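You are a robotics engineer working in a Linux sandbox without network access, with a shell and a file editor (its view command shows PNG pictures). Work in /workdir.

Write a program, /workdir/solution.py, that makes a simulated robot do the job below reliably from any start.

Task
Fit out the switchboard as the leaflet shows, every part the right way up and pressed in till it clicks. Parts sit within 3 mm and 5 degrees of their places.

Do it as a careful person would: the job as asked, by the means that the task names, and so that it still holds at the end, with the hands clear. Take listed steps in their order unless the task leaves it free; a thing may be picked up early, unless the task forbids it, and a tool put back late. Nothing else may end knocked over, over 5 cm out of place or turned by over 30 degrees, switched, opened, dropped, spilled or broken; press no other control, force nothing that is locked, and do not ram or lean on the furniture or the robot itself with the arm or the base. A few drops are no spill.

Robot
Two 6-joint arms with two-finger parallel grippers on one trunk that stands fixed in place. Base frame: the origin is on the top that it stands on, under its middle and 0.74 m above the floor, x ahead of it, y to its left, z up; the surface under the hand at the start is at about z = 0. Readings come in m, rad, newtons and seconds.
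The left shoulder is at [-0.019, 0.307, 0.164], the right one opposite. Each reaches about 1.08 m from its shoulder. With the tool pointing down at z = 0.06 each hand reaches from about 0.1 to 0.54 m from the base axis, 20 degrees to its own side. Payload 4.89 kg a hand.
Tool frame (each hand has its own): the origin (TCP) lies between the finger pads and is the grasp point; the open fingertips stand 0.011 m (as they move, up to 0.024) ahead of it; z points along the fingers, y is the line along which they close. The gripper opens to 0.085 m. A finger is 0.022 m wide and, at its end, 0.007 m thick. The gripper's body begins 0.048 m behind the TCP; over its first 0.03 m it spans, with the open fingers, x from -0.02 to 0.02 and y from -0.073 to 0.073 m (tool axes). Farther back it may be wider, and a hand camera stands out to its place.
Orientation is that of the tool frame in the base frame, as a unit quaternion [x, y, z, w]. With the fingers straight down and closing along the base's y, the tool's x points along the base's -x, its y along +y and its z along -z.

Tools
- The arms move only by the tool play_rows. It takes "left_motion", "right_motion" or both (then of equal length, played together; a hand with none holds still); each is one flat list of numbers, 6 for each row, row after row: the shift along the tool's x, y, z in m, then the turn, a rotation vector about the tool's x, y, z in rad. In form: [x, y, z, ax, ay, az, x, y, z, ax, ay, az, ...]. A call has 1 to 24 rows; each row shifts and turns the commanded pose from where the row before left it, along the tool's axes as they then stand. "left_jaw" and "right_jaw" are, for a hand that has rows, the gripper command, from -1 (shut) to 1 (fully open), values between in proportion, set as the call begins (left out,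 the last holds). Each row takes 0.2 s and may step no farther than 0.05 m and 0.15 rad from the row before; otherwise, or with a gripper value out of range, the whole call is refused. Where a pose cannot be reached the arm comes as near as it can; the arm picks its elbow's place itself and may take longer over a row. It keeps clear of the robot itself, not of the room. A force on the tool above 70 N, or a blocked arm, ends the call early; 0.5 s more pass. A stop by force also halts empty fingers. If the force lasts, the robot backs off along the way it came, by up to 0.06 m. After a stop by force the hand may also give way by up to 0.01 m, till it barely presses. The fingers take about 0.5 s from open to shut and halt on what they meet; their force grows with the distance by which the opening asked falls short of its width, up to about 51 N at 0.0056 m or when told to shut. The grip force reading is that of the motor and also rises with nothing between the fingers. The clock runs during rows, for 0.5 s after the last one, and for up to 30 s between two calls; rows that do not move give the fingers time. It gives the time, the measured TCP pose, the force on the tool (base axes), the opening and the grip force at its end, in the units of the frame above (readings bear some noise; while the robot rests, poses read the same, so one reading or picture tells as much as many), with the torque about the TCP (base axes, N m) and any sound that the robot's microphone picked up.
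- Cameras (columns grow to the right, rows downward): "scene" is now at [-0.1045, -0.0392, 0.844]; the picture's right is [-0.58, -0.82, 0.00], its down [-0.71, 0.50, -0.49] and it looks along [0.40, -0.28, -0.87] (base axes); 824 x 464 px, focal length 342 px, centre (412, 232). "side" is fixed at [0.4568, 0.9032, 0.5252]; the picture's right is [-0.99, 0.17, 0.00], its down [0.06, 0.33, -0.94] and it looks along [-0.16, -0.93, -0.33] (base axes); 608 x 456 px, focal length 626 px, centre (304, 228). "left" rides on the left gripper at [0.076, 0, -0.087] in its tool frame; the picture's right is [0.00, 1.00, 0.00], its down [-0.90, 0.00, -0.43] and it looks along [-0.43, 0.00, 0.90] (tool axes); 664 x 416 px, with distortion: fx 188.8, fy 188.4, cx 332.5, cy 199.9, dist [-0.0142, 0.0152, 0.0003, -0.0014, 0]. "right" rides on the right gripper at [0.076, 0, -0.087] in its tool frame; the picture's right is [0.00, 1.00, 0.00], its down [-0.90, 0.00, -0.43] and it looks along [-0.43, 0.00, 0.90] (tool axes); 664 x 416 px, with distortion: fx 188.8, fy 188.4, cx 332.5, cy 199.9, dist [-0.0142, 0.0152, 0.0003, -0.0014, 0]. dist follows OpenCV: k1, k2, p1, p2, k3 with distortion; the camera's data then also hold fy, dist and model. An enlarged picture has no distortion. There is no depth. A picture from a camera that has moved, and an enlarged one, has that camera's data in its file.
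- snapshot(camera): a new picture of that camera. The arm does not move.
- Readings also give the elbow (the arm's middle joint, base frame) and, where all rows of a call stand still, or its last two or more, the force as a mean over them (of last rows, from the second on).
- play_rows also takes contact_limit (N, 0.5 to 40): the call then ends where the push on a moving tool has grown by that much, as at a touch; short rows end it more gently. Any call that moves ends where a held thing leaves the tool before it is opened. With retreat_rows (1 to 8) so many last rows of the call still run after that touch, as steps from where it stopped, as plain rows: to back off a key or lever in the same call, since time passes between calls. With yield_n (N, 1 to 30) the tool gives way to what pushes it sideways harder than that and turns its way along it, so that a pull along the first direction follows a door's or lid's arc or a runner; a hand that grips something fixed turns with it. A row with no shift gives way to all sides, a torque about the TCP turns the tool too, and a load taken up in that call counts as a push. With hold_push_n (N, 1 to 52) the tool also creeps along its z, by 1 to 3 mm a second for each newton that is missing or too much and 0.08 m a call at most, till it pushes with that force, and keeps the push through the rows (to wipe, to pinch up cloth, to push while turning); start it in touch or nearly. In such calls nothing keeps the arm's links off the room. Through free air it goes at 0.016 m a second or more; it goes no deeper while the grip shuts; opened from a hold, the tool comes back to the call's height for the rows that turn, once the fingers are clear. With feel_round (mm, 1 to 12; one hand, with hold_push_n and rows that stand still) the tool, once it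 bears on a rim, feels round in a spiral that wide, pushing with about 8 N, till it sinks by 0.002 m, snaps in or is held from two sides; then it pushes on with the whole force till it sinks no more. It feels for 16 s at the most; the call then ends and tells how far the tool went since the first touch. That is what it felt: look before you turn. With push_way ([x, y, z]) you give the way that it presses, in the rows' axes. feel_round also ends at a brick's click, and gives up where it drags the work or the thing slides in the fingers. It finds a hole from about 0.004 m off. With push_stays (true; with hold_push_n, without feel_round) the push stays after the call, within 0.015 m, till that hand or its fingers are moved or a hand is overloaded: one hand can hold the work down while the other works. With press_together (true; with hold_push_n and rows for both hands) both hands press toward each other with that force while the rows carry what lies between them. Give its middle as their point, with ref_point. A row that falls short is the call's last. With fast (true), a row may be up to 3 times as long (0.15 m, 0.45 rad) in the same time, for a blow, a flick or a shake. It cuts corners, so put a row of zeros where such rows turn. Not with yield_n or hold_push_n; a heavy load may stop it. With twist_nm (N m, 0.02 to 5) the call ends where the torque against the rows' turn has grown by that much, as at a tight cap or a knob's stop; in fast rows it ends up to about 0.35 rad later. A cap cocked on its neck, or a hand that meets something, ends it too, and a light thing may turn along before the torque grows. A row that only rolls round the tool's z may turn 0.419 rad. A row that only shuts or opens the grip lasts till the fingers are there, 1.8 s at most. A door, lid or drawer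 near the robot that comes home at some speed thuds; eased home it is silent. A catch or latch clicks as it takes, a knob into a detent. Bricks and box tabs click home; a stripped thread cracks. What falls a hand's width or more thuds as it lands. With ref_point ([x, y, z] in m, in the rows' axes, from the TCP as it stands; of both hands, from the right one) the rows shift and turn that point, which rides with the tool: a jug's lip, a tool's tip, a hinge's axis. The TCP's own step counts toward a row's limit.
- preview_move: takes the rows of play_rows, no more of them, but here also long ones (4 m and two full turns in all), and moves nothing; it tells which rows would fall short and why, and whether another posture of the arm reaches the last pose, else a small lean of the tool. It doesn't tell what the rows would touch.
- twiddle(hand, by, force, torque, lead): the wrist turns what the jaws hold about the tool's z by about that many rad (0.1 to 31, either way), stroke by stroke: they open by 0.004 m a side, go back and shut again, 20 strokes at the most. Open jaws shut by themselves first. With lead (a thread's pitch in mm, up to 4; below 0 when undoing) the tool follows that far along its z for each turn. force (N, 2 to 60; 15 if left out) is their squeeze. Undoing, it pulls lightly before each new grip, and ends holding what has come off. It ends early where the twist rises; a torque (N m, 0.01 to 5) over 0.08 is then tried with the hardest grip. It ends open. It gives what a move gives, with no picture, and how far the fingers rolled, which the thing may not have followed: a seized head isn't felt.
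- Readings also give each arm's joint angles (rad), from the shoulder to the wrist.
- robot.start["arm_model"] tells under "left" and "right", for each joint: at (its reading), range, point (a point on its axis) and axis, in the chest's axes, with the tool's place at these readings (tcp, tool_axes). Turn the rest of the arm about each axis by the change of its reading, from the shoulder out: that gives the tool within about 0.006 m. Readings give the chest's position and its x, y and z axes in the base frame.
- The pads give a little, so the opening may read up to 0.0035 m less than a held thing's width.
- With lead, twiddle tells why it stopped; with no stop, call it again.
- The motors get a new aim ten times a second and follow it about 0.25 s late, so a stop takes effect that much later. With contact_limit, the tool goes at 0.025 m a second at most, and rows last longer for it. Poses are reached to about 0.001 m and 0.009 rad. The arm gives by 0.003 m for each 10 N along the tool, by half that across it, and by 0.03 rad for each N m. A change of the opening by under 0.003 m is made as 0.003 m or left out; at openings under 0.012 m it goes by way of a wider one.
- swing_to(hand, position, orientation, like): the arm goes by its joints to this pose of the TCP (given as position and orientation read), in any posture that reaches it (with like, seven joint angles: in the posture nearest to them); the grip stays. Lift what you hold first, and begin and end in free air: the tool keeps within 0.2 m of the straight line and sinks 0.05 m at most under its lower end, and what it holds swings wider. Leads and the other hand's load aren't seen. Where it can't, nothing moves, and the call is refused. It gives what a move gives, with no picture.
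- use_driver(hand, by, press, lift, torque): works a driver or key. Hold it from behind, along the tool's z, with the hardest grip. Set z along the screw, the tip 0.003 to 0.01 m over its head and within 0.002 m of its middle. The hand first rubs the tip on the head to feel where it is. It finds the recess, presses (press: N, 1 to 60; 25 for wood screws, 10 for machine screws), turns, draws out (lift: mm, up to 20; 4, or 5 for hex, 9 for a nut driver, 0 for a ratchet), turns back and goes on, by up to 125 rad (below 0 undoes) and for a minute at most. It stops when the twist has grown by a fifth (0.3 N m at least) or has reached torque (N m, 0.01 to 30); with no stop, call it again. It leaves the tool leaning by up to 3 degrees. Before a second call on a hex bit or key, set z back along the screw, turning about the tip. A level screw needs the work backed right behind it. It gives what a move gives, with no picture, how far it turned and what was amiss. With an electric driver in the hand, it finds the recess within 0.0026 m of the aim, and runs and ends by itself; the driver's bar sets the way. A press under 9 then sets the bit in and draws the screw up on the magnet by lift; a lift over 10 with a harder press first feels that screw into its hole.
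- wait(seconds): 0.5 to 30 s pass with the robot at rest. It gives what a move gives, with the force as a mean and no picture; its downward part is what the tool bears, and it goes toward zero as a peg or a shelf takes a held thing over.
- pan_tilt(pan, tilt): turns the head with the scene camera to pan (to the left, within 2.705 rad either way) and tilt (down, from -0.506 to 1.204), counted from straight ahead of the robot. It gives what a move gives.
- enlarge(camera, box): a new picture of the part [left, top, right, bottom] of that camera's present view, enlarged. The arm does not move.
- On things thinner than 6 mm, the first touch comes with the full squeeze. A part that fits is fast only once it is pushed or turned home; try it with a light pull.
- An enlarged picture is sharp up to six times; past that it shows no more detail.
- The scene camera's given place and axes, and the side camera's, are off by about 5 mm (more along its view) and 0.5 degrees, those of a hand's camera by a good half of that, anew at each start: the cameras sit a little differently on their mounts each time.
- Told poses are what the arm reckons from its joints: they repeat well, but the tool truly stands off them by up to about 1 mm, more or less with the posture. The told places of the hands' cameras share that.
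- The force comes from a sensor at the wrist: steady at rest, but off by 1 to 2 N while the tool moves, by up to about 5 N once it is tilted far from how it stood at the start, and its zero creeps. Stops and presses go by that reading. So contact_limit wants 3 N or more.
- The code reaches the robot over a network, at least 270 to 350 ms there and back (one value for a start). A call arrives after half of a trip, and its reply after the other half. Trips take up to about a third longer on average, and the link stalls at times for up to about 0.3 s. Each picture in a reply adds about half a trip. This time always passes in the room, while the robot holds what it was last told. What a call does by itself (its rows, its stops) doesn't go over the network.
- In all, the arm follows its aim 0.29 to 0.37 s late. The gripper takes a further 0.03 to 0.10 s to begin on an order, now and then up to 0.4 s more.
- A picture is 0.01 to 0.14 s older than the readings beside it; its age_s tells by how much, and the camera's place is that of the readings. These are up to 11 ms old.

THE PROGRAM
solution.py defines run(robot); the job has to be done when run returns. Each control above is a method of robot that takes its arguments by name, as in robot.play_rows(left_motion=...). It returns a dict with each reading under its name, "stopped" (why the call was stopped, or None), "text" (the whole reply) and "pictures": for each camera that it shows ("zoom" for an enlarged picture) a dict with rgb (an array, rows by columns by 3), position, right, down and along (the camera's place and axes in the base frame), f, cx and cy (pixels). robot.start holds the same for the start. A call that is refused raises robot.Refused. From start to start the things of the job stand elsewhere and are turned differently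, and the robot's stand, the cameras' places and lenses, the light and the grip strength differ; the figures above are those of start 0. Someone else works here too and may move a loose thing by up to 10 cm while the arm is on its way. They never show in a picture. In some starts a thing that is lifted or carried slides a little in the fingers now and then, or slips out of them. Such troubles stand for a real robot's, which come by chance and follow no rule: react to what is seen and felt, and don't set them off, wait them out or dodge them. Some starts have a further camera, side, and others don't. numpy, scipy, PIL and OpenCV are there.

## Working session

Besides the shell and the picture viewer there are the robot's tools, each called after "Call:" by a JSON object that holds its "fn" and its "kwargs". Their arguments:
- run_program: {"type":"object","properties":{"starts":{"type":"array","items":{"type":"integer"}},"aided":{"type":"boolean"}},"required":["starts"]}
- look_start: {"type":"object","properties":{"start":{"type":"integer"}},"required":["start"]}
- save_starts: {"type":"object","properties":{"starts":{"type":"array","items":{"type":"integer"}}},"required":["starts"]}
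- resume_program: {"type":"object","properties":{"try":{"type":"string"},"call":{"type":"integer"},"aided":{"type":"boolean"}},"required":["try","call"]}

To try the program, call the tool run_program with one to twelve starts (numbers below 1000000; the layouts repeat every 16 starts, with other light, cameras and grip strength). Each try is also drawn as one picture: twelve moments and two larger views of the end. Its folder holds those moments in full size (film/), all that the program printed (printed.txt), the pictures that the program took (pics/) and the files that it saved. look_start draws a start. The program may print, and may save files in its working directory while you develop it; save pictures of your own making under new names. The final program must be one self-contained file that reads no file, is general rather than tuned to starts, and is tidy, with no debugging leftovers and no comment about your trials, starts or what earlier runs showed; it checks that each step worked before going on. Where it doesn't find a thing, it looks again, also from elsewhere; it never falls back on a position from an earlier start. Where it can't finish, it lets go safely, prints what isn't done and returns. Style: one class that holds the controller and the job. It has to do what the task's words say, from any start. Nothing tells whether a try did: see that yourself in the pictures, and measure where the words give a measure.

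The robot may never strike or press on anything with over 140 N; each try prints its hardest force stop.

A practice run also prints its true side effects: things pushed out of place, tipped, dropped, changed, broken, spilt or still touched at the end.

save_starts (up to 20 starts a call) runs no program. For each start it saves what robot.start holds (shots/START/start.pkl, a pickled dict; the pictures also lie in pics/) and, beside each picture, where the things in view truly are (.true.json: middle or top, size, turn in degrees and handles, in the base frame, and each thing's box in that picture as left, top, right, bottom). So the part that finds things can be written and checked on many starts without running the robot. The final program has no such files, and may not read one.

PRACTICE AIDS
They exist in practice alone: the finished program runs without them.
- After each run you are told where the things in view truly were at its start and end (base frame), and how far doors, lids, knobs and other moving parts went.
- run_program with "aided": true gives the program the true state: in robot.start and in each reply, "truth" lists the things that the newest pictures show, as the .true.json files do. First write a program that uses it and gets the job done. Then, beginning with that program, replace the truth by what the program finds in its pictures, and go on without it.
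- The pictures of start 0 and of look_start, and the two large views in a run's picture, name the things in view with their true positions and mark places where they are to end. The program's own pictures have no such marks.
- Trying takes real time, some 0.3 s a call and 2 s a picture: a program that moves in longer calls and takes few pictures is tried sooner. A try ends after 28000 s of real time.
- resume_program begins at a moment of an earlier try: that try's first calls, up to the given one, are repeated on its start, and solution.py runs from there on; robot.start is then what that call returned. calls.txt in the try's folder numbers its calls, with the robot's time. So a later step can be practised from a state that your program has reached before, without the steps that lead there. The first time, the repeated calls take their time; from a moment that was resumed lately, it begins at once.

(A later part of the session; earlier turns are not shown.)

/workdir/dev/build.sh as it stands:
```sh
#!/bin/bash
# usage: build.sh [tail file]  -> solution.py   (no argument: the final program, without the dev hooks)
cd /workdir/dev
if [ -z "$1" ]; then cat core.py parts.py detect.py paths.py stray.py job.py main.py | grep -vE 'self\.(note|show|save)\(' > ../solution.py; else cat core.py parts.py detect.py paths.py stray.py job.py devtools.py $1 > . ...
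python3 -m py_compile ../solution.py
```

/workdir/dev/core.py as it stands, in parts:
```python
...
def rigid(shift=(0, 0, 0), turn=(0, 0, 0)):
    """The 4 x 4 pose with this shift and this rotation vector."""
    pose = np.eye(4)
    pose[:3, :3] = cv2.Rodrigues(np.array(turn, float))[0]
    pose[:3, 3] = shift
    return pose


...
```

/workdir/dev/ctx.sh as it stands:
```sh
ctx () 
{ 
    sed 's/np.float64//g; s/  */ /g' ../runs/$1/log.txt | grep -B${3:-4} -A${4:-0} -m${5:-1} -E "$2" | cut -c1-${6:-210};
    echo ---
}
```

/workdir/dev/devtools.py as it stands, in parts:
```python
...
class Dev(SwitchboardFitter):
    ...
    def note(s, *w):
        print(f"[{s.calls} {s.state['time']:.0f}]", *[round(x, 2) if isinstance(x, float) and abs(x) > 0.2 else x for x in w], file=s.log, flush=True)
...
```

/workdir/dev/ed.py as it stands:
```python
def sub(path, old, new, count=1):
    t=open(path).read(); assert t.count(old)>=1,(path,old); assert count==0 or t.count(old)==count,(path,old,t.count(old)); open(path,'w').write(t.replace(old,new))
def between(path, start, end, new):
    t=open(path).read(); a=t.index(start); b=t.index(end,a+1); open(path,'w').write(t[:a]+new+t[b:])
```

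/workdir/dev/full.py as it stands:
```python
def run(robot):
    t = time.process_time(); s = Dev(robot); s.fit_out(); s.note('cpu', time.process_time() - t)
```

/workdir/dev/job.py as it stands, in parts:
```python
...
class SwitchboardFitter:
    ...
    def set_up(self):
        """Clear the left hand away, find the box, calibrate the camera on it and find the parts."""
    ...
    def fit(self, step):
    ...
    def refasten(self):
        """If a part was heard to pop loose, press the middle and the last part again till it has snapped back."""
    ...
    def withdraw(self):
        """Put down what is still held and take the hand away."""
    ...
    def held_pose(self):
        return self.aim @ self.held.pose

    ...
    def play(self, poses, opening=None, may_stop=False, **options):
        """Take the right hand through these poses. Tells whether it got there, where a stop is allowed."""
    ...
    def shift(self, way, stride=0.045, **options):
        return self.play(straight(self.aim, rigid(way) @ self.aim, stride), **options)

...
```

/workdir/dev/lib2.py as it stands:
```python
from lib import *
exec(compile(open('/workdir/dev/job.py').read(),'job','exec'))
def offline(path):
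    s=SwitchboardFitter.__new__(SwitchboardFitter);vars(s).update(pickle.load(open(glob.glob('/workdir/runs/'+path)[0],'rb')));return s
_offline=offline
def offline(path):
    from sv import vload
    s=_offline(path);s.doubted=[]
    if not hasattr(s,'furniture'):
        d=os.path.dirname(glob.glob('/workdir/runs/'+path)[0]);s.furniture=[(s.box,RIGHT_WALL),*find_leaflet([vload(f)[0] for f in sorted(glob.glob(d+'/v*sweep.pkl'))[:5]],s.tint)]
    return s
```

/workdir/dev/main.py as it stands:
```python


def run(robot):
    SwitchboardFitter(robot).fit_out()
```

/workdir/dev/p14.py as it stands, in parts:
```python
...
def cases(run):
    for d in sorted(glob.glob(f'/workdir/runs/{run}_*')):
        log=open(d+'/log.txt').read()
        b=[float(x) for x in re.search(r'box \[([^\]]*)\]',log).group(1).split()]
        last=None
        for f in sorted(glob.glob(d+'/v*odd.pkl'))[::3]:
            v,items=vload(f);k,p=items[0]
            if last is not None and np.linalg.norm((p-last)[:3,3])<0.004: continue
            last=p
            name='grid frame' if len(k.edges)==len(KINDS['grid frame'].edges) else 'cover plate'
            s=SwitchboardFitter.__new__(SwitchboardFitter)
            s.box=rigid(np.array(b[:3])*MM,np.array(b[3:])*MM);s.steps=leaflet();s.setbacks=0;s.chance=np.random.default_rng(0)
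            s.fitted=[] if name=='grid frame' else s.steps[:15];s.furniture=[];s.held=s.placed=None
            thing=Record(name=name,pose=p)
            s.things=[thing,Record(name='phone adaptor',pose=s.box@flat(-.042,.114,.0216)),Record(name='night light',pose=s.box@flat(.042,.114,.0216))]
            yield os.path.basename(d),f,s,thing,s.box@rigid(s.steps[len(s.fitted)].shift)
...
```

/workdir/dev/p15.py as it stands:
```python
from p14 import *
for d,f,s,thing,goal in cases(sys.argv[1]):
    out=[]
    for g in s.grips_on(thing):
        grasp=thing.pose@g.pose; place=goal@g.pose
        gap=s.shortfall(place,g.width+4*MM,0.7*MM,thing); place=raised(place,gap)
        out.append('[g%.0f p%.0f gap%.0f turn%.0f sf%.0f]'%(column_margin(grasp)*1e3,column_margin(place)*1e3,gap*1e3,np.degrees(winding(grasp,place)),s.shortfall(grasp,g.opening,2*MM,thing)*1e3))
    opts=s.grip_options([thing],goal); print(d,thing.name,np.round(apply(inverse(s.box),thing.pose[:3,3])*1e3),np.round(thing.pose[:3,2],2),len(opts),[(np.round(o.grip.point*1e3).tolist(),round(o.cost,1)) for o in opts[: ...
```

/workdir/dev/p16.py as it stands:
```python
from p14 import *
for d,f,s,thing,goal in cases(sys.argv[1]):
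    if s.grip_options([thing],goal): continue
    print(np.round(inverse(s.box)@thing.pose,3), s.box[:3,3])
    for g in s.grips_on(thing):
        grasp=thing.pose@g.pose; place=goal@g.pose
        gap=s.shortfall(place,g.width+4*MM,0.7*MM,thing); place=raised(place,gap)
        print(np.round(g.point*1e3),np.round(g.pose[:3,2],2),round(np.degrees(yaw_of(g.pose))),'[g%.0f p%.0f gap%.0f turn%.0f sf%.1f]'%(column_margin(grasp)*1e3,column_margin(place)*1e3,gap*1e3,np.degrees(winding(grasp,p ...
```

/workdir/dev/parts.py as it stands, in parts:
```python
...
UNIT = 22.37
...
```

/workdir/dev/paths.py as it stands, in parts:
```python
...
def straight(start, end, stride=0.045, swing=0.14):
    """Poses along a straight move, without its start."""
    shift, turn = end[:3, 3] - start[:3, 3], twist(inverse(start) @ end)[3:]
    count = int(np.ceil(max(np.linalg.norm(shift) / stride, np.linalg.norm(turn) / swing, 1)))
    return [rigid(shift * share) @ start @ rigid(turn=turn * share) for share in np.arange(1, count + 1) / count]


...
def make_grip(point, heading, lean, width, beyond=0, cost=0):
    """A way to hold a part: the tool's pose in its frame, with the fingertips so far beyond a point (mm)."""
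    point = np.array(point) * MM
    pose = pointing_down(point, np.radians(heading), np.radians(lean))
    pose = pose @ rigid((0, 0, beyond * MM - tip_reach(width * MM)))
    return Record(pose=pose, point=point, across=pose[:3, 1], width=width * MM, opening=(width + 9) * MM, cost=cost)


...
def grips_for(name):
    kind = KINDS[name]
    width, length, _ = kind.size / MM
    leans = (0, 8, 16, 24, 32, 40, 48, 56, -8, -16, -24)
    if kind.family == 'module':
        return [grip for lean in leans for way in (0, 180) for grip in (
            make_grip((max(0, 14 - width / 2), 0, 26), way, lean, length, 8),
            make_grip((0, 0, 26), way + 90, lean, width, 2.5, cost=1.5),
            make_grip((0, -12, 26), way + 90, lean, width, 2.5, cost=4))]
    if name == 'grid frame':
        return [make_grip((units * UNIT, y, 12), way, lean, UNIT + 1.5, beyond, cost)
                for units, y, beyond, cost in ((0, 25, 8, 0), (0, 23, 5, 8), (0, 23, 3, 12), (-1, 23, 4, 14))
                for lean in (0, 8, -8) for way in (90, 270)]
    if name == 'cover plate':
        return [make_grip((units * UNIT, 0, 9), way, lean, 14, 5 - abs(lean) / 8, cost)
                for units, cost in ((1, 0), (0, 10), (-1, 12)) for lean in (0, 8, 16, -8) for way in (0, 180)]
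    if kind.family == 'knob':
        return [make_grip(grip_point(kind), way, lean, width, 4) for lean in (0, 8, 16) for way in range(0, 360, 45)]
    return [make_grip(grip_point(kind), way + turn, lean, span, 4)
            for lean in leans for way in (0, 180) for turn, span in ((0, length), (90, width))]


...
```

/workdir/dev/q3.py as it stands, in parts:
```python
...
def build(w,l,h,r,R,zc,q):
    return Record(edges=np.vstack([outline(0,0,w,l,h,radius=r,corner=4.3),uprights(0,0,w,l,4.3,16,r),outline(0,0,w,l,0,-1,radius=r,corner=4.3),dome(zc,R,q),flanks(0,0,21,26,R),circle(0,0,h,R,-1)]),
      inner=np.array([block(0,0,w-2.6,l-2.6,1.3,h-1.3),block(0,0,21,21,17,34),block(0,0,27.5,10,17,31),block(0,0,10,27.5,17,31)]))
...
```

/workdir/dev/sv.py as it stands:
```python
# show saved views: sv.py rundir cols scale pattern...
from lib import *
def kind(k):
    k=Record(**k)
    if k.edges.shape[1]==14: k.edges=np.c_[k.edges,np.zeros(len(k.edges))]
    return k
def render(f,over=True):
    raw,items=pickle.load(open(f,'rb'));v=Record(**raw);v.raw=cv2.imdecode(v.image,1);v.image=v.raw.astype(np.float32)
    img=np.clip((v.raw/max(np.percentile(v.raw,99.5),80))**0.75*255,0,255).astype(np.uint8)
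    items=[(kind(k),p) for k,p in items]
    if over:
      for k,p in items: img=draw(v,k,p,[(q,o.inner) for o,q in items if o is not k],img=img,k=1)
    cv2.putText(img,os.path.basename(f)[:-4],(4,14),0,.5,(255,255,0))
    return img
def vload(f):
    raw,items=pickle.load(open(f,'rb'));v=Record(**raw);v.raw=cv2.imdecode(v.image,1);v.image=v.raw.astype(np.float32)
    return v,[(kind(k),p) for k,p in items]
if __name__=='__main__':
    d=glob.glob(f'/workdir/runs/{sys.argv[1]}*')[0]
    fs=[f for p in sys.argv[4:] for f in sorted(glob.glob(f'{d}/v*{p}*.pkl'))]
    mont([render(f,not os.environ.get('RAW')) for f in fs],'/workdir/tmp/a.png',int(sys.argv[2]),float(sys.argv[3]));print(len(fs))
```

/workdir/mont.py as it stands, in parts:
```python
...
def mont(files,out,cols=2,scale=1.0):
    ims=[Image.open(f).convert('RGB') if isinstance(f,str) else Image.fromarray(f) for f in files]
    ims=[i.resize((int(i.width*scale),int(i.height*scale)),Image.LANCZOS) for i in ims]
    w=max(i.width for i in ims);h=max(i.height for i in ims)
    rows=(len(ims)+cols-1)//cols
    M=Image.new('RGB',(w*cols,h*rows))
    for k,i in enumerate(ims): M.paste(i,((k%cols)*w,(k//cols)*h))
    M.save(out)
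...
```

```bash
cd /workdir/dev; sed -i "s/            name='grid frame' if/            if len(k.edges) not in (len(KINDS['grid frame'].edges),len(KINDS['cover plate'].edges)): continue\n            name='grid frame' if/" p14.py; python3 p16.py 041 | head -30; . ./ctx.sh; sed 's/np.float64//g; s/  */ /g' ../runs/041_start12/log.txt | sed -n '33,39p;455,463p;500,513p' | cut -c1-260
```

```text
[[ 1.   -0.01  0.07  0.04]
 [-0.01  0.96  0.29  0.07]
 [-0.07 -0.29  0.96  0.05]
 [ 0.    0.    0.    1.  ]] [ 0.27 -0.4   0.  ]
[22.  0.  9.] [ 0. -0. -1.] 0 [g146 p9 gap11 turn0 sf10.9] [62. 76. 55.]
[22.  0.  9.] [ 0.  0. -1.] 180 [g146 p9 gap11 turn0 sf10.9] [62. 76. 55.]
[22.  0.  9.] [ 0.14 -0.   -0.99] 0 [g142 p22 gap11 turn1 sf13.1] [63. 76. 56.]
[22.  0.  9.] [-0.14  0.   -0.99] 180 [g140 p-1 gap11 turn1 sf12.4] [62. 76. 56.]
[22.  0.  9.] [ 0.28 -0.   -0.96] 0 [g135 p19 gap12 turn3 sf13.1] [63. 76. 57.]
[22.  0.  9.] [-0.28  0.   -0.96] 180 [g131 p-6 gap12 turn2 sf12.9] [62. 76. 57.]
[22.  0.  9.] [-0.14 -0.   -0.99] 0 [g140 p-1 gap11 turn1 sf12.4] [62. 76. 56.]
[22.  0.  9.] [ 0.14  0.   -0.99] 180 [g142 p22 gap11 turn1 sf13.1] [63. 76. 56.]
[0. 0. 9.] [ 0. -0. -1.] 0 [g142 p11 gap12 turn0 sf12.4] [40. 76. 56.]
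[0. 0. 9.] [ 0.  0. -1.] 180 [g142 p11 gap12 turn0 sf12.4] [40. 76. 56.]
[0. 0. 9.] [ 0.14 -0.   -0.99] 0 [g143 p27 gap12 turn1 sf12.0] [40. 76. 57.]
[0. 0. 9.] [-0.14  0.   -0.99] 180 [g134 p-3 gap12 turn1 sf12.5] [39. 76. 57.]
[0. 0. 9.] [ 0.28 -0.   -0.96] 0 [g139 p27 gap12 turn3 sf12.2] [41. 77. 58.]
[0. 0. 9.] [-0.28  0.   -0.96] 180 [g124 p-12 gap12 turn2 sf12.3] [39. 77. 58.]
[0. 0. 9.] [-0.14 -0.   -0.99] 0 [g134 p-3 gap12 turn1 sf12.5] [39. 76. 57.]
[0. 0. 9.] [ 0.14  0.   -0.99] 180 [g143 p27 gap12 turn1 sf12.0] [40. 76. 57.]
[-22.   0.   9.] [ 0. -0. -1.] 0 [g140 p15 gap14 turn0 sf11.7] [18. 76. 58.]
[-22.   0.   9.] [ 0.  0. -1.] 180 [g140 p15 gap14 turn0 sf11.7] [18. 76. 58.]
[-22.   0.   9.] [ 0.14 -0.   -0.99] 0 [g145 p34 gap14 turn1 sf9.6] [18. 76. 59.]
[-22.   0.   9.] [-0.14  0.   -0.99] 180 [g129 p-1 gap14 turn1 sf11.6] [17. 76. 59.]
[-22.   0.   9.] [ 0.28 -0.   -0.96] 0 [g144 p38 gap14 turn3 sf10.7] [18. 77. 60.]
[-22.   0.   9.] [-0.28  0.   -0.96] 180 [g119 p-14 gap14 turn2 sf11.7] [17. 77. 60.]
[-22.   0.   9.] [-0.14 -0.   -0.99] 0 [g129 p-1 gap14 turn1 sf11.6] [17. 76. 59.]
[-22.   0.   9.] [ 0.14  0.   -0.99] 180 [g145 p34 gap14 turn1 sf9.6] [18. 76. 59.]
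[29 40] == 0 grid frame
[31 40] grip [ 0. 25. 12.] -90 [-0. 0. -1.]
[33 62] play 13 {'right_jaw': -0.22658823529411765} miss [-0.28 0.48 0.08 2.02 -1.98 0.31] F [0.2, 0.6, 0.8] open 0.0328 
[34 62] pick grid frame [ 0.37 -0.34 1.15 -0. -0. -1.13] 0.79 [0.98 0.7 ]
[35 66] play 2 {'contact_limit': 8} miss [-0.11 0.29 -7.97 0.02 -2. -0.81] F [0.7, 0.3, 2.1] open 0.0328 stopped in row 2 (right hand): the force on the tool changed by as much as was asked; the commanded pose now lies on the row's line, as far along as the to
[35 66] TEXT stopped in row 2 (right hand): the force on the tool changed by as much as was asked; the commanded pose now lies on the row's line, as far along as the tool got | 
[35 66] TROUBLE the hand was stopped
[399 685] pick white socket [-0.39 0.32 1.06 -0. -0. 0.52] 1.0 [1.48 0.47 0.46 0.44]
[400 688] play 2 {'contact_limit': 8} miss [-0.22 0.26 0.1 1.31 2.34 7.7 ] F [-0.4, 0.4, 1.3] open 0.0544 
[401 690] play 1 {'right_jaw': -1.0} miss [-0.25 0.3 -0.12 1.93 2.28 3.3 ] F [-0.7, 0.1, 1.2] open 0.0448 
[402 692] play 2 {} miss [-0.23 0.35 0.31 1.93 2.28 3.3 ] F [-1.0, 0.2, 0.5] open 0.0452 
[403 692] doubt 0.06
[404 693] play 1 {} miss [ 5.13 2.2 10.61 1.93 2.28 3.3 ] F [-1.2, 0.1, 0.5] open 0.0 stopped in row 1 (right hand): the held thing left the tool; the commanded pose is now the measured one
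[404 693] TEXT stopped in row 1 (right hand): the held thing left the tool; the commanded pose is now the measured one | 
[404 693] TROUBLE the hand was stopped
[404 693] == 9 white socket
[439 759] play 13 {'right_jaw': 1.0} miss [-0.43 0.3 -0.38 1.52 -0.73 2.39] F [-0.7, 1.1, 1.0] open 0.0852 
[442 762] play 8 {'right_jaw': 1.0} miss [ 0.17 0.14 -0.2 -0.89 -1.41 1.11] F [-2.2, 0.0, 1.4] open 0.0852 
[443 762] odd [ 186.88 -891.03 15. ] 0 white socket [ 183.41 -926.02 18.85] [-0.19 0.96 0.18] 0.85 466
[445 762] staging [ 300. -200. 0.] [0. 0. 1.]
[445 762] grip [ 0. 0. 26.] 90 [ 0. -0.53 -0.85]
[447 779] play 24 {'right_jaw': 0.25035294117647044} miss [ 0.11 -0.21 0.36 6.48 2.26 4.91] F [-2.3, -0.3, 0.7] open 0.0532 
[448 783] play 17 {'right_jaw': 0.25035294117647044} miss [-0.17 -0.15 -0.38 -2.65 0.69 2.11] F [-2.1, -1.1, 1.2] open 0.0532 
[450 787] play 2 {'contact_limit': 8} miss [-0.22 -0.34 -0.57 -1.24 -0.47 2.73] F [-2.0, -1.1, 0.8] open 0.0532 
[451 789] play 1 {'right_jaw': -1.0} miss [-0.22 -0.34 -0.57 -2.03 1.2 0.7 ] F [-1.9, -1.1, 1.1] open 0.044 
[452 790] play 2 {} miss [-0.39 -0.28 -0.02 -1.24 -0.47 2.73] F [-2.2, -1.1, -0.1] open 0.0348 
[454 791] play 24 {} miss [-235.1 -93.65 181.12 -598.77 362.49 3050.37] F [-2.5, -0.6, 0.5] open 0.0 stopped in row 1 (right hand): the held thing left the tool; the commanded pose is now the measured one
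[454 791] TEXT stopped in row 1 (right hand): the held thing left the tool; the commanded pose is now the measured one | 
[454 791] TROUBLE the hand was stopped on its way
[454 791] == 9 white socket
```

```bash
cd /workdir/dev; python3 - <<'EOF'
from ed import *
sub('paths.py',"""        return [make_grip((units * UNIT, 0, 9), way, lean, 14, 5 - abs(lean) / 8, cost)
                for units, cost in ((1, 0), (0, 10), (-1, 12)) for lean in (0, 8, 16, -8) for way in (0, 180)]
""","""        return [make_grip((units * UNIT, y, 9), way, lean, bar, 5 - abs(lean) / 8, cost + 10 * (units != 1))
                for y, bar, cost in ((0, 14, 0), (64.5, 23, 15)) for units in (1, 0, -1, 2, -2)
                for lean in (0, 8, 16, -8) for way in (0, 180)]
""")
EOF
./build.sh full.py; python3 p15.py 041 | cut -c1-220; python3 p15.py 040 | grep cover | cut -c1-220
cat > d4.py <<'EOF'
class PlateDropper(Dev):
    """Dev only: lets go of the cover at a set place."""
    todo = 0
    def move(s, target, **options):
        cover = s.held and s.held.name == 'cover plate' and s.held.chances > 0
        far = np.linalg.norm((target - s.aim)[:2, 3])
        if s.todo and cover and options.get('contact_limit') == 6 and far > 0.1:
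            s.todo -= 1
            way = straight(s.aim, target, 0.002)
            super().move(way[-int(s.rng.integers(10, 22))], **options)
            s.note('DROP', s.held.name, s.held_pose()[:3, 3] * 1e3)
            s.play([s.aim], s.held.grip.width + 0.012, may_stop=True); s.shift((0, 0, 0.012), may_stop=True); s.play([s.aim], 0, may_stop=True)
            s.held.pose = rigid((0, 0, 0.012)) @ s.held.pose
            raise RuntimeError('dropped on purpose')
        return super().move(target, **options)
    def grips_on(s, thing):
        grips = super().grips_on(thing)
        return [g for g in grips if g.point[1] > 0.03] if thing.name == 'cover plate' and not s.todo else grips
def run(robot):
    s = PlateDropper(robot); s.set_up(); s.rng = np.random.default_rng(int(abs(s.mount[0, 3]) * 1e8))
    try:
        for index, step in enumerate(s.steps):
            s.todo = int(step.name == 'cover plate')
            s.fit(step); s.refasten()
    except (RuntimeError, LookupError, robot.Refused) as e:
        s.note('GIVING UP', e); print('GIVING UP', e)
    s.withdraw(); s.note('cpu', time.process_time(), 'fitted', len(s.fitted)); print('fitted', len(s.fitted))
EOF
./build.sh d4.py
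```

```text
041_start12 grid frame [-317.  100.    2.] [-0.  0.  1.] 8 [([0.0, 25.0, 12.0], np.float64(0.0)), ([0.0, 25.0, 12.0], np.float64(0.2)), ([0.0, 23.0, 12.0], np.float64(8.0)), ([0.0, 23.0, 12.0], np.float64(8.2))]
041_start12 grid frame [-68.  38.  58.] [-0.12 -0.07  0.99] 14 [([0.0, 25.0, 12.0], np.float64(0.2)), ([0.0, 25.0, 12.0], np.float64(0.2)), ([0.0, 25.0, 12.0], np.float64(0.3)), ([0.0, 25.0, 12.0], np.float64(0.3))]
041_start12 cover plate [85. 93. 48.] [ 0.31 -0.21  0.93] 48 [([22.0, 0.0, 9.0], np.float64(3.1)), ([22.0, 0.0, 9.0], np.float64(3.2)), ([22.0, 0.0, 9.0], np.float64(4.0)), ([0.0, 0.0, 9.0], np.float64(13.3))]
041_start12 cover plate [40. 75. 52.] [ 0.29 -0.07  0.96] 21 [([-45.0, 0.0, 9.0], np.float64(13.5)), ([-45.0, 0.0, 9.0], np.float64(13.6)), ([-45.0, 0.0, 9.0], np.float64(13.9)), ([-45.0, 0.0, 9.0], np.float64(14.3))]
041_start14 grid frame [-69.  48.  59.] [-0.1  -0.03  1.  ] 16 [([0.0, 25.0, 12.0], np.float64(0.1)), ([0.0, 25.0, 12.0], np.float64(0.2)), ([0.0, 25.0, 12.0], np.float64(0.2)), ([0.0, 25.0, 12.0], np.float64(0.3))]
041_start14 grid frame [-68.  57.  59.] [-0.09 -0.02  1.  ] 16 [([0.0, 25.0, 12.0], np.float64(0.1)), ([0.0, 25.0, 12.0], np.float64(0.1)), ([0.0, 25.0, 12.0], np.float64(0.2)), ([0.0, 25.0, 12.0], np.float64(0.3))]
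041_start14 cover plate [154.  74.  42.] [ 0.09 -0.27  0.96] 60 [([22.0, 0.0, 9.0], np.float64(2.6)), ([22.0, 0.0, 9.0], np.float64(2.7)), ([22.0, 0.0, 9.0], np.float64(3.5)), ([22.0, 0.0, 9.0], np.float64(3.9))]
041_start14 cover plate [69. 94. 49.] [ 0.33 -0.19  0.93] 46 [([22.0, 0.0, 9.0], np.float64(3.1)), ([22.0, 0.0, 9.0], np.float64(4.1)), ([22.0, 0.0, 9.0], np.float64(4.4)), ([22.0, 0.0, 9.0], np.float64(4.5))]
041_start2 grid frame [-144.   80.   40.] [0.13 0.26 0.96] 8 [([0.0, 25.0, 12.0], np.float64(0.7)), ([0.0, 25.0, 12.0], np.float64(1.1)), ([0.0, 23.0, 12.0], np.float64(8.7)), ([0.0, 23.0, 12.0], np.float64(9.1))]
041_start2 grid frame [-114.   83.   37.] [0.4  0.1  0.91] 8 [([0.0, 25.0, 12.0], np.float64(1.5)), ([0.0, 25.0, 12.0], np.float64(2.6)), ([0.0, 23.0, 12.0], np.float64(9.5)), ([0.0, 23.0, 12.0], np.float64(10.6))]
041_start2 cover plate [127.  78.  41.] [ 0.26 -0.16  0.95] 50 [([22.0, 0.0, 9.0], np.float64(2.8)), ([22.0, 0.0, 9.0], np.float64(3.0)), ([22.0, 0.0, 9.0], np.float64(3.3)), ([22.0, 0.0, 9.0], np.float64(10.0))]
041_start2 cover plate [71. 93. 49.] [ 0.33 -0.2   0.92] 36 [([22.0, 0.0, 9.0], np.float64(3.2)), ([22.0, 0.0, 9.0], np.float64(3.3)), ([22.0, 0.0, 9.0], np.float64(4.2)), ([22.0, 0.0, 9.0], np.float64(10.4))]
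041_start5 grid frame [-129.   78.   41.] [0.15 0.27 0.95] 8 [([0.0, 25.0, 12.0], np.float64(0.8)), ([0.0, 25.0, 12.0], np.float64(1.3)), ([0.0, 23.0, 12.0], np.float64(8.8)), ([0.0, 23.0, 12.0], np.float64(9.3))]
041_start5 grid frame [-107.   80.   46.] [0.18 0.28 0.94] 8 [([0.0, 25.0, 12.0], np.float64(1.0)), ([0.0, 25.0, 12.0], np.float64(1.5)), ([0.0, 23.0, 12.0], np.float64(9.0)), ([0.0, 23.0, 12.0], np.float64(9.5))]
041_start5 cover plate [152.  79.  40.] [ 0.12 -0.24  0.96] 55 [([22.0, 0.0, 9.0], np.float64(2.6)), ([22.0, 0.0, 9.0], np.float64(2.7)), ([22.0, 0.0, 9.0], np.float64(3.0)), ([22.0, 0.0, 9.0], np.float64(8.9))]
041_start5 cover plate [-1. 44. 66.] [0.03 0.   1.  ] 43 [([0.0, 0.0, 9.0], np.float64(12.6)), ([0.0, 0.0, 9.0], np.float64(12.8)), ([0.0, 0.0, 9.0], np.float64(13.1)), ([22.0, 64.0, 9.0], np.float64(17.1))]
041_start7 grid frame [-179.   72.   32.] [0.15 0.18 0.97] 8 [([0.0, 25.0, 12.0], np.float64(0.5)), ([0.0, 25.0, 12.0], np.float64(1.0)), ([0.0, 23.0, 12.0], np.float64(8.5)), ([0.0, 23.0, 12.0], np.float64(9.0))]
041_start7 grid frame [-139.   81.   39.] [0.14 0.25 0.96] 8 [([0.0, 25.0, 12.0], np.float64(0.7)), ([0.0, 25.0, 12.0], np.float64(1.2)), ([0.0, 23.0, 12.0], np.float64(8.7)), ([0.0, 23.0, 12.0], np.float64(9.2))]
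041_start7 cover plate [-1. 28. 68.] [0.08 0.05 1.  ] 44 [([22.0, 0.0, 9.0], np.float64(2.2)), ([22.0, 0.0, 9.0], np.float64(2.6)), ([22.0, 0.0, 9.0], np.float64(2.9)), ([22.0, 0.0, 9.0], np.float64(3.0))]
041_start7 cover plate [-1. 17. 64.] [-0.02 -0.    1.  ] 43 [([0.0, 0.0, 9.0], np.float64(12.6)), ([0.0, 0.0, 9.0], np.float64(12.8)), ([0.0, 0.0, 9.0], np.float64(15.4)), ([22.0, 64.0, 9.0], np.float64(17.1))]
041_start9 grid frame [-188.   79.   31.] [0.16 0.18 0.97] 8 [([0.0, 25.0, 12.0], np.float64(0.5)), ([0.0, 25.0, 12.0], np.float64(1.1)), ([0.0, 23.0, 12.0], np.float64(8.5)), ([0.0, 23.0, 12.0], np.float64(9.1))]
041_start9 grid frame [-69.  47.  59.] [-0.1  -0.03  0.99] 16 [([0.0, 25.0, 12.0], np.float64(0.1)), ([0.0, 25.0, 12.0], np.float64(0.2)), ([0.0, 25.0, 12.0], np.float64(0.2)), ([0.0, 25.0, 12.0], np.float64(0.3))]
041_start9 cover plate [62. 93. 49.] [ 0.34 -0.18  0.92] 36 [([22.0, 0.0, 9.0], np.float64(3.2)), ([22.0, 0.0, 9.0], np.float64(3.4)), ([22.0, 0.0, 9.0], np.float64(4.2)), ([22.0, 0.0, 9.0], np.float64(4.2))]
041_start9 cover plate [ 1. 44. 66.] [0.03 0.   1.  ] 55 [([0.0, 0.0, 9.0], np.float64(12.4)), ([0.0, 0.0, 9.0], np.float64(12.5)), ([0.0, 0.0, 9.0], np.float64(12.6)), ([0.0, 0.0, 9.0], np.float64(12.6))]
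040_start12 cover plate [39. 77. 53.] [ 0.33 -0.04  0.94] 21 [([-45.0, 0.0, 9.0], np.float64(13.8)), ([-45.0, 0.0, 9.0], np.float64(13.9)), ([-45.0, 0.0, 9.0], np.float64(14.3)), ([-45.0, 0.0, 9.0], np.float64(14.7))]
040_start14 cover plate [62. 76. 57.] [ 0.11 -0.1   0.99] 20 [([22.0, 0.0, 9.0], np.float64(2.4)), ([22.0, 0.0, 9.0], np.float64(2.5)), ([22.0, 0.0, 9.0], np.float64(2.6)), ([22.0, 0.0, 9.0], np.float64(3.4))]
040_start14 cover plate [47. 75. 57.] [ 0.13 -0.07  0.99] 25 [([22.0, 0.0, 9.0], np.float64(2.4)), ([22.0, 0.0, 9.0], np.float64(2.5)), ([22.0, 0.0, 9.0], np.float64(2.6)), ([22.0, 0.0, 9.0], np.float64(3.4))]
040_start2 cover plate [74. 84. 51.] [ 0.33 -0.21  0.92] 26 [([0.0, 0.0, 9.0], np.float64(13.5)), ([0.0, 0.0, 9.0], np.float64(13.5)), ([0.0, 0.0, 9.0], np.float64(14.5)), ([22.0, 64.0, 9.0], np.float64(18.2))]
040_start2 cover plate [28. 75. 53.] [ 0.3  -0.05  0.95] 17 [([-45.0, 0.0, 9.0], np.float64(13.6)), ([-22.0, 0.0, 9.0], np.float64(13.7)), ([-45.0, 0.0, 9.0], np.float64(13.7)), ([-22.0, 0.0, 9.0], np.float64(14.0))]
040_start4 cover plate [140.  81.  40.] [ 0.18 -0.21  0.96] 61 [([22.0, 0.0, 9.0], np.float64(2.6)), ([22.0, 0.0, 9.0], np.float64(2.8)), ([22.0, 0.0, 9.0], np.float64(2.8)), ([22.0, 0.0, 9.0], np.float64(3.4))]
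```

```bash
cd /workdir/dev; python3 - <<'EOF'
from ed import *
sub('paths.py',"""        return [make_grip((units * UNIT, y, 9), way, lean, bar, 5 - abs(lean) / 8, cost + 10 * (units != 1))
                for y, bar, cost in ((0, 14, 0), (64.5, 23, 15)) for units in (1, 0, -1, 2, -2)
                for lean in (0, 8, 16, -8) for way in (0, 180)]
""","""        return [make_grip((units * UNIT, 0, 9), way, lean, 14, 5 - abs(lean) / 8, (units != 1) * (8 + 3 * abs(units)))
                for units in range(-3, 4) for lean in (0, 8, 16, -8) for way in (0, 180)]
""")
sub('d4.py',"g.point[1] > 0.03","abs(g.point[0]) > 0.03")
EOF
./build.sh d4.py; python3 p15.py 041 | grep cover | cut -c1-160
```

```text
041_start12 cover plate [85. 93. 48.] [ 0.31 -0.21  0.93] 15 [([22.0, 0.0, 9.0], np.float64(3.1)), ([22.0, 0.0, 9.0], np.float64(3.2)), ([22.0, 0.0, 9.0], np.fl
041_start12 cover plate [40. 75. 52.] [ 0.29 -0.07  0.96] 12 [([-45.0, 0.0, 9.0], np.float64(17.5)), ([-45.0, 0.0, 9.0], np.float64(17.6)), ([-45.0, 0.0, 9.0], 
041_start14 cover plate [154.  74.  42.] [ 0.09 -0.27  0.96] 32 [([22.0, 0.0, 9.0], np.float64(2.6)), ([22.0, 0.0, 9.0], np.float64(2.7)), ([22.0, 0.0, 9.0], np
041_start14 cover plate [69. 94. 49.] [ 0.33 -0.19  0.93] 26 [([22.0, 0.0, 9.0], np.float64(3.1)), ([22.0, 0.0, 9.0], np.float64(4.1)), ([22.0, 0.0, 9.0], np.fl
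041_start2 cover plate [127.  78.  41.] [ 0.26 -0.16  0.95] 17 [([22.0, 0.0, 9.0], np.float64(2.8)), ([22.0, 0.0, 9.0], np.float64(3.0)), ([22.0, 0.0, 9.0], np.
041_start2 cover plate [71. 93. 49.] [ 0.33 -0.2   0.92] 19 [([22.0, 0.0, 9.0], np.float64(3.2)), ([22.0, 0.0, 9.0], np.float64(3.3)), ([22.0, 0.0, 9.0], np.flo
041_start5 cover plate [152.  79.  40.] [ 0.12 -0.24  0.96] 25 [([22.0, 0.0, 9.0], np.float64(2.6)), ([22.0, 0.0, 9.0], np.float64(2.7)), ([22.0, 0.0, 9.0], np.
041_start5 cover plate [-1. 44. 66.] [0.03 0.   1.  ] 3 [([0.0, 0.0, 9.0], np.float64(10.6)), ([0.0, 0.0, 9.0], np.float64(10.8)), ([0.0, 0.0, 9.0], np.float64(
041_start7 cover plate [-1. 28. 68.] [0.08 0.05 1.  ] 26 [([22.0, 0.0, 9.0], np.float64(2.2)), ([22.0, 0.0, 9.0], np.float64(2.6)), ([22.0, 0.0, 9.0], np.float6
041_start7 cover plate [-1. 17. 64.] [-0.02 -0.    1.  ] 3 [([0.0, 0.0, 9.0], np.float64(10.6)), ([0.0, 0.0, 9.0], np.float64(10.8)), ([0.0, 0.0, 9.0], np.float
041_start9 cover plate [62. 93. 49.] [ 0.34 -0.18  0.92] 26 [([22.0, 0.0, 9.0], np.float64(3.2)), ([22.0, 0.0, 9.0], np.float64(3.4)), ([22.0, 0.0, 9.0], np.flo
041_start9 cover plate [ 1. 44. 66.] [0.03 0.   1.  ] 17 [([0.0, 0.0, 9.0], np.float64(10.4)), ([0.0, 0.0, 9.0], np.float64(10.5)), ([0.0, 0.0, 9.0], np.float64
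```

Call:
{"fn": "run_program", "kwargs": {"starts": [12,2,4], "aided": true}}

```text
start 12: the program ran to its end; ended at 1605 s after 1031 calls; force stops 0; side effects: none; picture: runs/042_start12/film.png
truly, at the start (base frame, m): grid frame middle [0.363, -0.11, 0.007], turned -89.0 degrees; pilot lamp module middle [0.151, -0.552, 0.016], turned -93.0 degrees; rocker switch module middle [0.144, -0.266, 0.017], turned -70.0 degrees; rocker switch module middle [0.1, -0.746, 0.017], turned -87.0 degrees; rocker switch module middle [0.187, -0.218, 0.017], turned -85.0 degrees; bell push module middle [0.225, 0.008, 0.017], turned -92.0 degrees; fan regulator module middle [0.145, -0.013, 0.02], turned -81.0 degrees; dimmer module middle [0.257, 0.065, 0.02], turned -115.0 degrees; power switch module middle [0.181, -0.824, 0.017], turned -78.0 degrees; socket module middle [0.185, -0.894, 0.015], turned -115.0 degrees; rocker switch module middle [0.209, -0.618, 0.017], turned -116.0 degrees; rocker switch module middle [0.167, -0.082, 0.017], turned -94.0 degrees; charging port module middle [0.108, -0.175, 0.015], turned -115.0 degrees; power switch module middle [0.1, -0.683, 0.017], turned -117.0 degrees; socket module middle [0.285, -0.892, 0.015], turned -115.0 degrees; cover plate middle [0.367, -0.673, 0.006], turned -91.0 degrees
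truly, at the end (base frame, m): grid frame middle [0.273, -0.4, 0.051], turned -90.0 degrees; pilot lamp module middle [0.303, -0.311, 0.052], turned -90.0 degrees; rocker switch module middle [0.243, -0.378, 0.053], turned -90.0 degrees; rocker switch module middle [0.303, -0.333, 0.053], turned -90.0 degrees; rocker switch module middle [0.303, -0.378, 0.053], turned -90.0 degrees; bell push module middle [0.303, -0.4, 0.053], turned -90.0 degrees; fan regulator module middle [0.303, -0.434, 0.056], turned -90.0 degrees; dimmer module middle [0.303, -0.478, 0.056], turned -90.0 degrees; power switch module middle [0.243, -0.311, 0.053], turned -90.0 degrees; socket module middle [0.243, -0.344, 0.051], turned -90.0 degrees; rocker switch module middle [0.243, -0.4, 0.053], turned -90.0 degrees; rocker switch module middle [0.303, -0.356, 0.053], turned -91.0 degrees; charging port module middle [0.243, -0.422, 0.051], turned -90.0 degrees; power switch module middle [0.243, -0.445, 0.053], turned -91.0 degrees; socket module middle [0.243, -0.478, 0.051], turned -90.0 degrees; cover plate middle [0.364, -0.426, 0.046], turned -93.0 degrees
white socket: the hand was stopped.
rocker switch: it no longer lies where it was seen.
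cover plate: dropped on purpose.
cover plate: it lies out of reach.
cover plate: it lies out of reach.
cover plate: it lies out of reach.
cover plate: it lies out of reach.
cover plate: it lies out of reach.
cover plate: it lies out of reach.
cover plate: it lies out of reach.
cover plate: it lies out of reach.
cover plate: it lies out of reach.
cover plate: it lies out of reach.
cover plate: it lies out of reach.
GIVING UP the cover plate would not go in
fitted 15

start 2: the program ran to its end; ended at 1128 s after 717 calls; force stops 0; side effects: none; picture: runs/042_start2/film.png
truly, at the start (base frame, m): grid frame middle [0.359, -0.117, 0.007], turned -82.0 degrees; pilot lamp module middle [0.089, -0.541, 0.016], turned -80.0 degrees; rocker switch module middle [0.2, -0.177, 0.017], turned -95.0 degrees; rocker switch module middle [0.15, -0.672, 0.017], turned -97.0 degrees; rocker switch module middle [0.225, -0.137, 0.017], turned -87.0 degrees; bell push module middle [0.142, -0.089, 0.017], turned -127.0 degrees; fan regulator module middle [0.165, 0.07, 0.02], turned -115.0 degrees; dimmer module middle [0.296, 0.058, 0.02], turned -104.0 degrees; power switch module middle [0.162, -0.745, 0.017], turned -63.0 degrees; socket module middle [0.172, -0.898, 0.015], turned -66.0 degrees; rocker switch module middle [0.212, -0.608, 0.017], turned -53.0 degrees; rocker switch module middle [0.208, -0.055, 0.017], turned -58.0 degrees; charging port module middle [0.137, -0.23, 0.015], turned -66.0 degrees; power switch module middle [0.214, -0.686, 0.017], turned -85.0 degrees; socket module middle [0.295, -0.876, 0.015], turned -105.0 degrees; cover plate middle [0.37, -0.667, 0.006], turned -82.0 degrees
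truly, at the end (base frame, m): grid frame middle [0.273, -0.4, 0.051], turned -90.0 degrees; pilot lamp module middle [0.303, -0.311, 0.052], turned -90.0 degrees; rocker switch module middle [0.303, -0.355, 0.053], turned -90.0 degrees; rocker switch module middle [0.303, -0.378, 0.053], turned -90.0 degrees; rocker switch module middle [0.303, -0.333, 0.053], turned -90.0 degrees; bell push module middle [0.303, -0.4, 0.053], turned -90.0 degrees; fan regulator module middle [0.303, -0.434, 0.056], turned -90.0 degrees; dimmer module middle [0.303, -0.478, 0.056], turned -90.0 degrees; power switch module middle [0.243, -0.445, 0.053], turned -90.0 degrees; socket module middle [0.243, -0.344, 0.051], turned -90.0 degrees; rocker switch module middle [0.243, -0.4, 0.053], turned -90.0 degrees; rocker switch module middle [0.243, -0.378, 0.053], turned -89.0 degrees; charging port module middle [0.243, -0.422, 0.051], turned -90.0 degrees; power switch module middle [0.243, -0.311, 0.053], turned -90.0 degrees; socket module middle [0.243, -0.478, 0.051], turned -90.0 degrees; cover plate middle [0.273, -0.4, 0.058], turned -90.0 degrees
fan regulator: it no longer lies where it was seen.
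cover plate: dropped on purpose.
fitted 20

start 4: the program ran to its end; ended at 1103 s after 714 calls; force stops 0; side effects: none; picture: runs/042_start4/film.png
truly, at the start (base frame, m): grid frame middle [0.334, -0.214, 0.007], turned -85.0 degrees; pilot lamp module middle [0.093, -0.681, 0.016], turned -98.0 degrees; rocker switch module middle [0.205, -0.283, 0.017], turned -75.0 degrees; rocker switch module middle [0.131, -0.775, 0.017], turned -102.0 degrees; rocker switch module middle [0.151, -0.212, 0.017], turned -112.0 degrees; bell push module middle [0.114, -0.125, 0.017], turned -52.0 degrees; fan regulator module middle [0.134, -0.023, 0.02], turned -108.0 degrees; dimmer module middle [0.242, -0.019, 0.02], turned -57.0 degrees; power switch module middle [0.229, -0.832, 0.017], turned -98.0 degrees; socket module middle [0.076, -0.856, 0.015], turned -84.0 degrees; rocker switch module middle [0.167, -0.672, 0.017], turned -56.0 degrees; rocker switch module middle [0.212, -0.14, 0.017], turned -110.0 degrees; charging port module middle [0.116, -0.292, 0.015], turned -85.0 degrees; power switch module middle [0.258, -0.759, 0.017], turned -102.0 degrees; socket module middle [0.279, -0.889, 0.015], turned -100.0 degrees; cover plate middle [0.423, -0.781, 0.006], turned -86.0 degrees
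truly, at the end (base frame, m): grid frame middle [0.273, -0.5, 0.051], turned -90.0 degrees; pilot lamp module middle [0.303, -0.411, 0.052], turned -90.0 degrees; rocker switch module middle [0.243, -0.478, 0.053], turned -90.0 degrees; rocker switch module middle [0.303, -0.433, 0.053], turned -90.0 degrees; rocker switch module middle [0.243, -0.5, 0.053], turned -90.0 degrees; bell push module middle [0.303, -0.5, 0.053], turned -90.0 degrees; fan regulator module middle [0.303, -0.533, 0.056], turned -90.0 degrees; dimmer module middle [0.303, -0.578, 0.056], turned -90.0 degrees; power switch module middle [0.243, -0.411, 0.053], turned -90.0 degrees; socket module middle [0.243, -0.444, 0.051], turned -89.0 degrees; rocker switch module middle [0.303, -0.478, 0.053], turned -90.0 degrees; rocker switch module middle [0.303, -0.455, 0.053], turned -90.0 degrees; charging port module middle [0.243, -0.522, 0.051], turned -91.0 degrees; power switch module middle [0.243, -0.545, 0.053], turned -90.0 degrees; socket module middle [0.243, -0.578, 0.051], turned -90.0 degrees; cover plate middle [0.273, -0.5, 0.058], turned -90.0 degrees
rocker switch: the fingers did not close on it.
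cover plate: dropped on purpose.
fitted 20
```

```bash
cd /workdir/dev; ./build.sh full.py; python3 p15.py 042 | cut -c1-200; python3 p16.py 042 | head -64; python3 - <<'EOF'
from sv import *
fs=sorted(glob.glob('/workdir/runs/042_start12/v*odd*.pkl'))[-3:]
mont([render(f) for f in fs],'/workdir/tmp/a.png',3,0.75)
EOF
```

```text
042_start12 cover plate [26. 88. 41.] [ 0.49 -0.05  0.87] 3 [([-22.0, 0.0, 9.0], np.float64(16.0)), ([-22.0, 0.0, 9.0], np.float64(16.4)), ([-22.0, 0.0, 9.0], np.float64(18.2))]
042_start2 cover plate [40. 88. 41.] [ 0.47 -0.05  0.88] 4 [([-45.0, 0.0, 9.0], np.float64(18.8)), ([-45.0, 0.0, 9.0], np.float64(18.9)), ([-45.0, 0.0, 9.0], np.float64(20.9)), ([-45.0, 0.0, 9.0], np.
042_start4 cover plate [40. 75. 52.] [ 0.29 -0.06  0.96] 13 [([-45.0, 0.0, 9.0], np.float64(17.6)), ([-45.0, 0.0, 9.0], np.float64(18.3)), ([-45.0, 0.0, 9.0], np.float64(18.6)), ([-45.0, 0.0, 9.0], np
```

View /workdir/tmp/a.png

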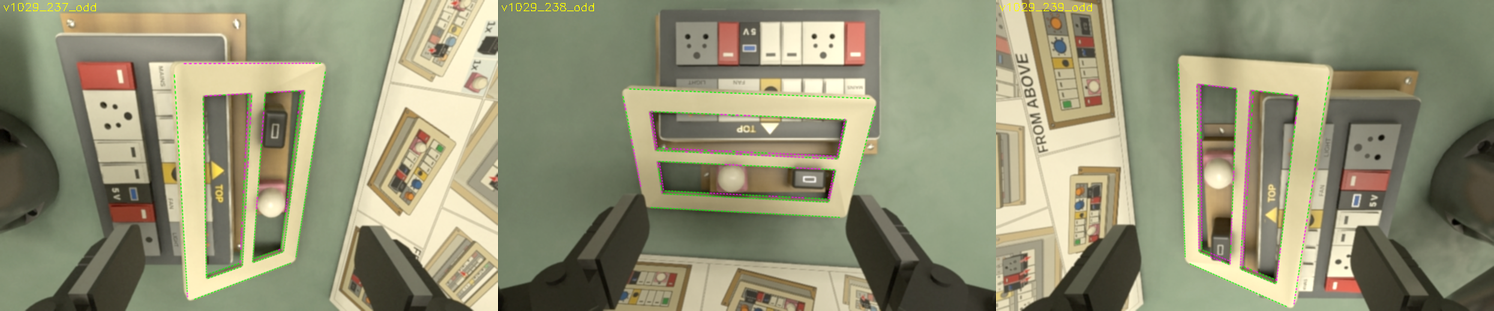

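```bash
cd /workdir/dev
./build.sh; cd ..; wc solution.py; awk 'length>120{print FILENAME": "FNR": "length}' solution.py; grep -nE 'self\.(note|show|save|calls)|truth|open\(|pickle|import ' solution.py; grep -niE 'start [0-9]|trial|run [0-9]|debug|dev' solution.py | head; sed -n 1,60p solution.py; python3 - <<'EOF'
import ast,re
src=open('/workdir/solution.py').read();t=ast.parse(src)
names=[n.name for n in ast.walk(t) if isinstance(n,(ast.FunctionDef,ast.ClassDef))]
names+=[x.id for n in t.body if isinstance(n,ast.Assign) for tg in n.targets for x in ast.walk(tg) if isinstance(x,ast.Name)]
names+=[a.asname or a.name for n in t.body if isinstance(n,(ast.Import,ast.ImportFrom)) for a in n.names]
print('unused:',[n for n in names if len(re.findall(r'\b'+n+r'\b',src))<2])
print('classes:',[n.name for n in t.body if isinstance(n,ast.ClassDef)])
EOF
```

```text
  1935  12477 100418 solution.py
10:from itertools import islice, product
11:from types import SimpleNamespace as Record
13:import cv2
14:import numpy as np
15:from scipy.optimize import least_squares
16:from scipy.spatial.transform import Rotation
262:    """Fit a pose to the edges in the views; spread is the prior's deviation in the model's frame."""
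"""Fits out the switchboard as its leaflet shows.

The right hand does the work. Its camera finds the box and the parts by their colours, and measures
them by laying edge models on its pictures. Each part is picked up, hung over its seat, measured
against the switchboard, lowered, let go and pressed until it is heard to snap in. A part that has
been moved, has slid in the fingers or has fallen is looked for and taken again.

Poses are 4 x 4 matrices in the base frame. Lengths are in metres unless said otherwise.
"""
from itertools import islice, product
from types import SimpleNamespace as Record

import cv2
import numpy as np
from scipy.optimize import least_squares
from scipy.spatial.transform import Rotation

MM = 0.001
EX, EY, EZ = np.eye(3)


# ---------------------------------------------------------------- geometry

def unit(v):
    return v / np.maximum(np.linalg.norm(v, axis=-1, keepdims=True), 1e-12)


def wrap(angle, period=2 * np.pi):
    return (angle + period / 2) % period - period / 2


def rigid(shift=(0, 0, 0), turn=(0, 0, 0)):
    """The 4 x 4 pose with this shift and this rotation vector."""
    pose = np.eye(4)
    pose[:3, :3] = cv2.Rodrigues(np.array(turn, float))[0]
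    pose[:3, 3] = shift
    return pose


def flat(x, y, z, yaw=0.0):
    return rigid((x, y, z), (0, 0, yaw))


def inverse(pose):
    back = np.eye(4)
    back[:3, :3] = pose[:3, :3].T
    back[:3, 3] = -pose[:3, :3].T @ pose[:3, 3]
    return back


def twist(pose):
    """Shift and rotation vector of a pose, as six numbers."""
    return np.r_[pose[:3, 3], Rotation.from_matrix(pose[:3, :3]).as_rotvec()]


def apply(pose, points):
    return np.asarray(points, float) @ pose[:3, :3].T + pose[:3, 3]


def yaw_of(pose):
unused: ['run', '__init__', 'TURN_X', 'TURN_Y']
classes: ['SwitchboardFitter']
```

```bash
cd /workdir/dev; grep -n "TURN_X" *.py | head; cat main.py; cat ends.py; cat devtools.py
```

```text
detect.py:5:SHIFT_X, SHIFT_Y, SHIFT_Z, TURN_X, TURN_Y, TURN_Z = np.eye(6)


def run(robot):
    SwitchboardFitter(robot).fit_out()
import cv2,glob,sys,numpy as np
ims=[]
for d in sorted(glob.glob(f'/workdir/runs/{sys.argv[1]}_*')):
    im=cv2.imread(d+'/film.png');c=im[650:870,690:990].copy();cv2.putText(c,d.split('_')[-1],(4,14),0,.5,(0,255,255));ims.append(cv2.resize(c,None,fx=1.3,fy=1.3))
while len(ims)%4: ims.append(ims[0]*0)
cv2.imwrite('/workdir/tmp/a.png',np.vstack([np.hstack(ims[i:i+4]) for i in range(0,len(ims),4)]))


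import pickle, time, os
np.set_printoptions(precision=2, suppress=True, linewidth=250)
def dump_state(s):
    return {k: v for k, v in vars(s).items() if k not in ('robot', 'state', 'log', 'count', 'troubles')}
class Dev(SwitchboardFitter):
    def __init__(s, robot):
        s.log = open('log.txt', 'w'); s.count = 0; s.calls = 0
        class Counted:
            Refused = robot.Refused; start = robot.start
            def __getattr__(_, name):
                def call(**kw):
                    s.calls += 1
                    r = getattr(robot, name)(**kw)
                    if 'truth' in r: s.truth = r['truth']
                    return r
                return call
        super().__init__(Counted())
    def note(s, *w):
        print(f"[{s.calls} {s.state['time']:.0f}]", *[round(x, 2) if isinstance(x, float) and abs(x) > 0.2 else x for x in w], file=s.log, flush=True)
    def show(s, tag, view, *items):
        s.count += 1
        raw = dict(vars(view)); raw['image'] = cv2.imencode('.png', np.clip(view.image, 0, 255).astype(np.uint8))[1]
        pickle.dump((raw, [(dict(vars(k)), p) for k, p in items]), open(f'v{s.calls:04d}_{s.count:03d}_{tag}.pkl', 'wb'))
    def save(s, tag):
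        pickle.dump(dump_state(s), open(f'state_{tag}.pkl', 'wb')); s.note('SAVED', tag)
    def load(s, path):
        vars(s).update(pickle.load(open(path, 'rb')))
```

```bash
cd /workdir/dev; sed -i 's/^SHIFT_X, SHIFT_Y, SHIFT_Z, TURN_X, TURN_Y, TURN_Z = np.eye(6)/SHIFT_X, SHIFT_Y, SHIFT_Z, _, _, TURN_Z = np.eye(6)/' detect.py; ./build.sh; cp ../solution.py final_043.py; md5sum ../solution.py; tail -8 ../solution.py
```

```text
79e527819a69d0405b95377d9838e07b  ../solution.py
        self.move(raised(self.fingertips_on(point), 3 * MM), may_stop=True, contact_limit=4)
        self.shift((0, 0, -0.008), MM, may_stop=True, contact_limit=4)
        self.shift(way + 0.7 * MM * unit(way) - MM * EZ, MM, may_stop=True)
        self.shift((0, 0, 0.035))


def run(robot):
    SwitchboardFitter(robot).fit_out()
```

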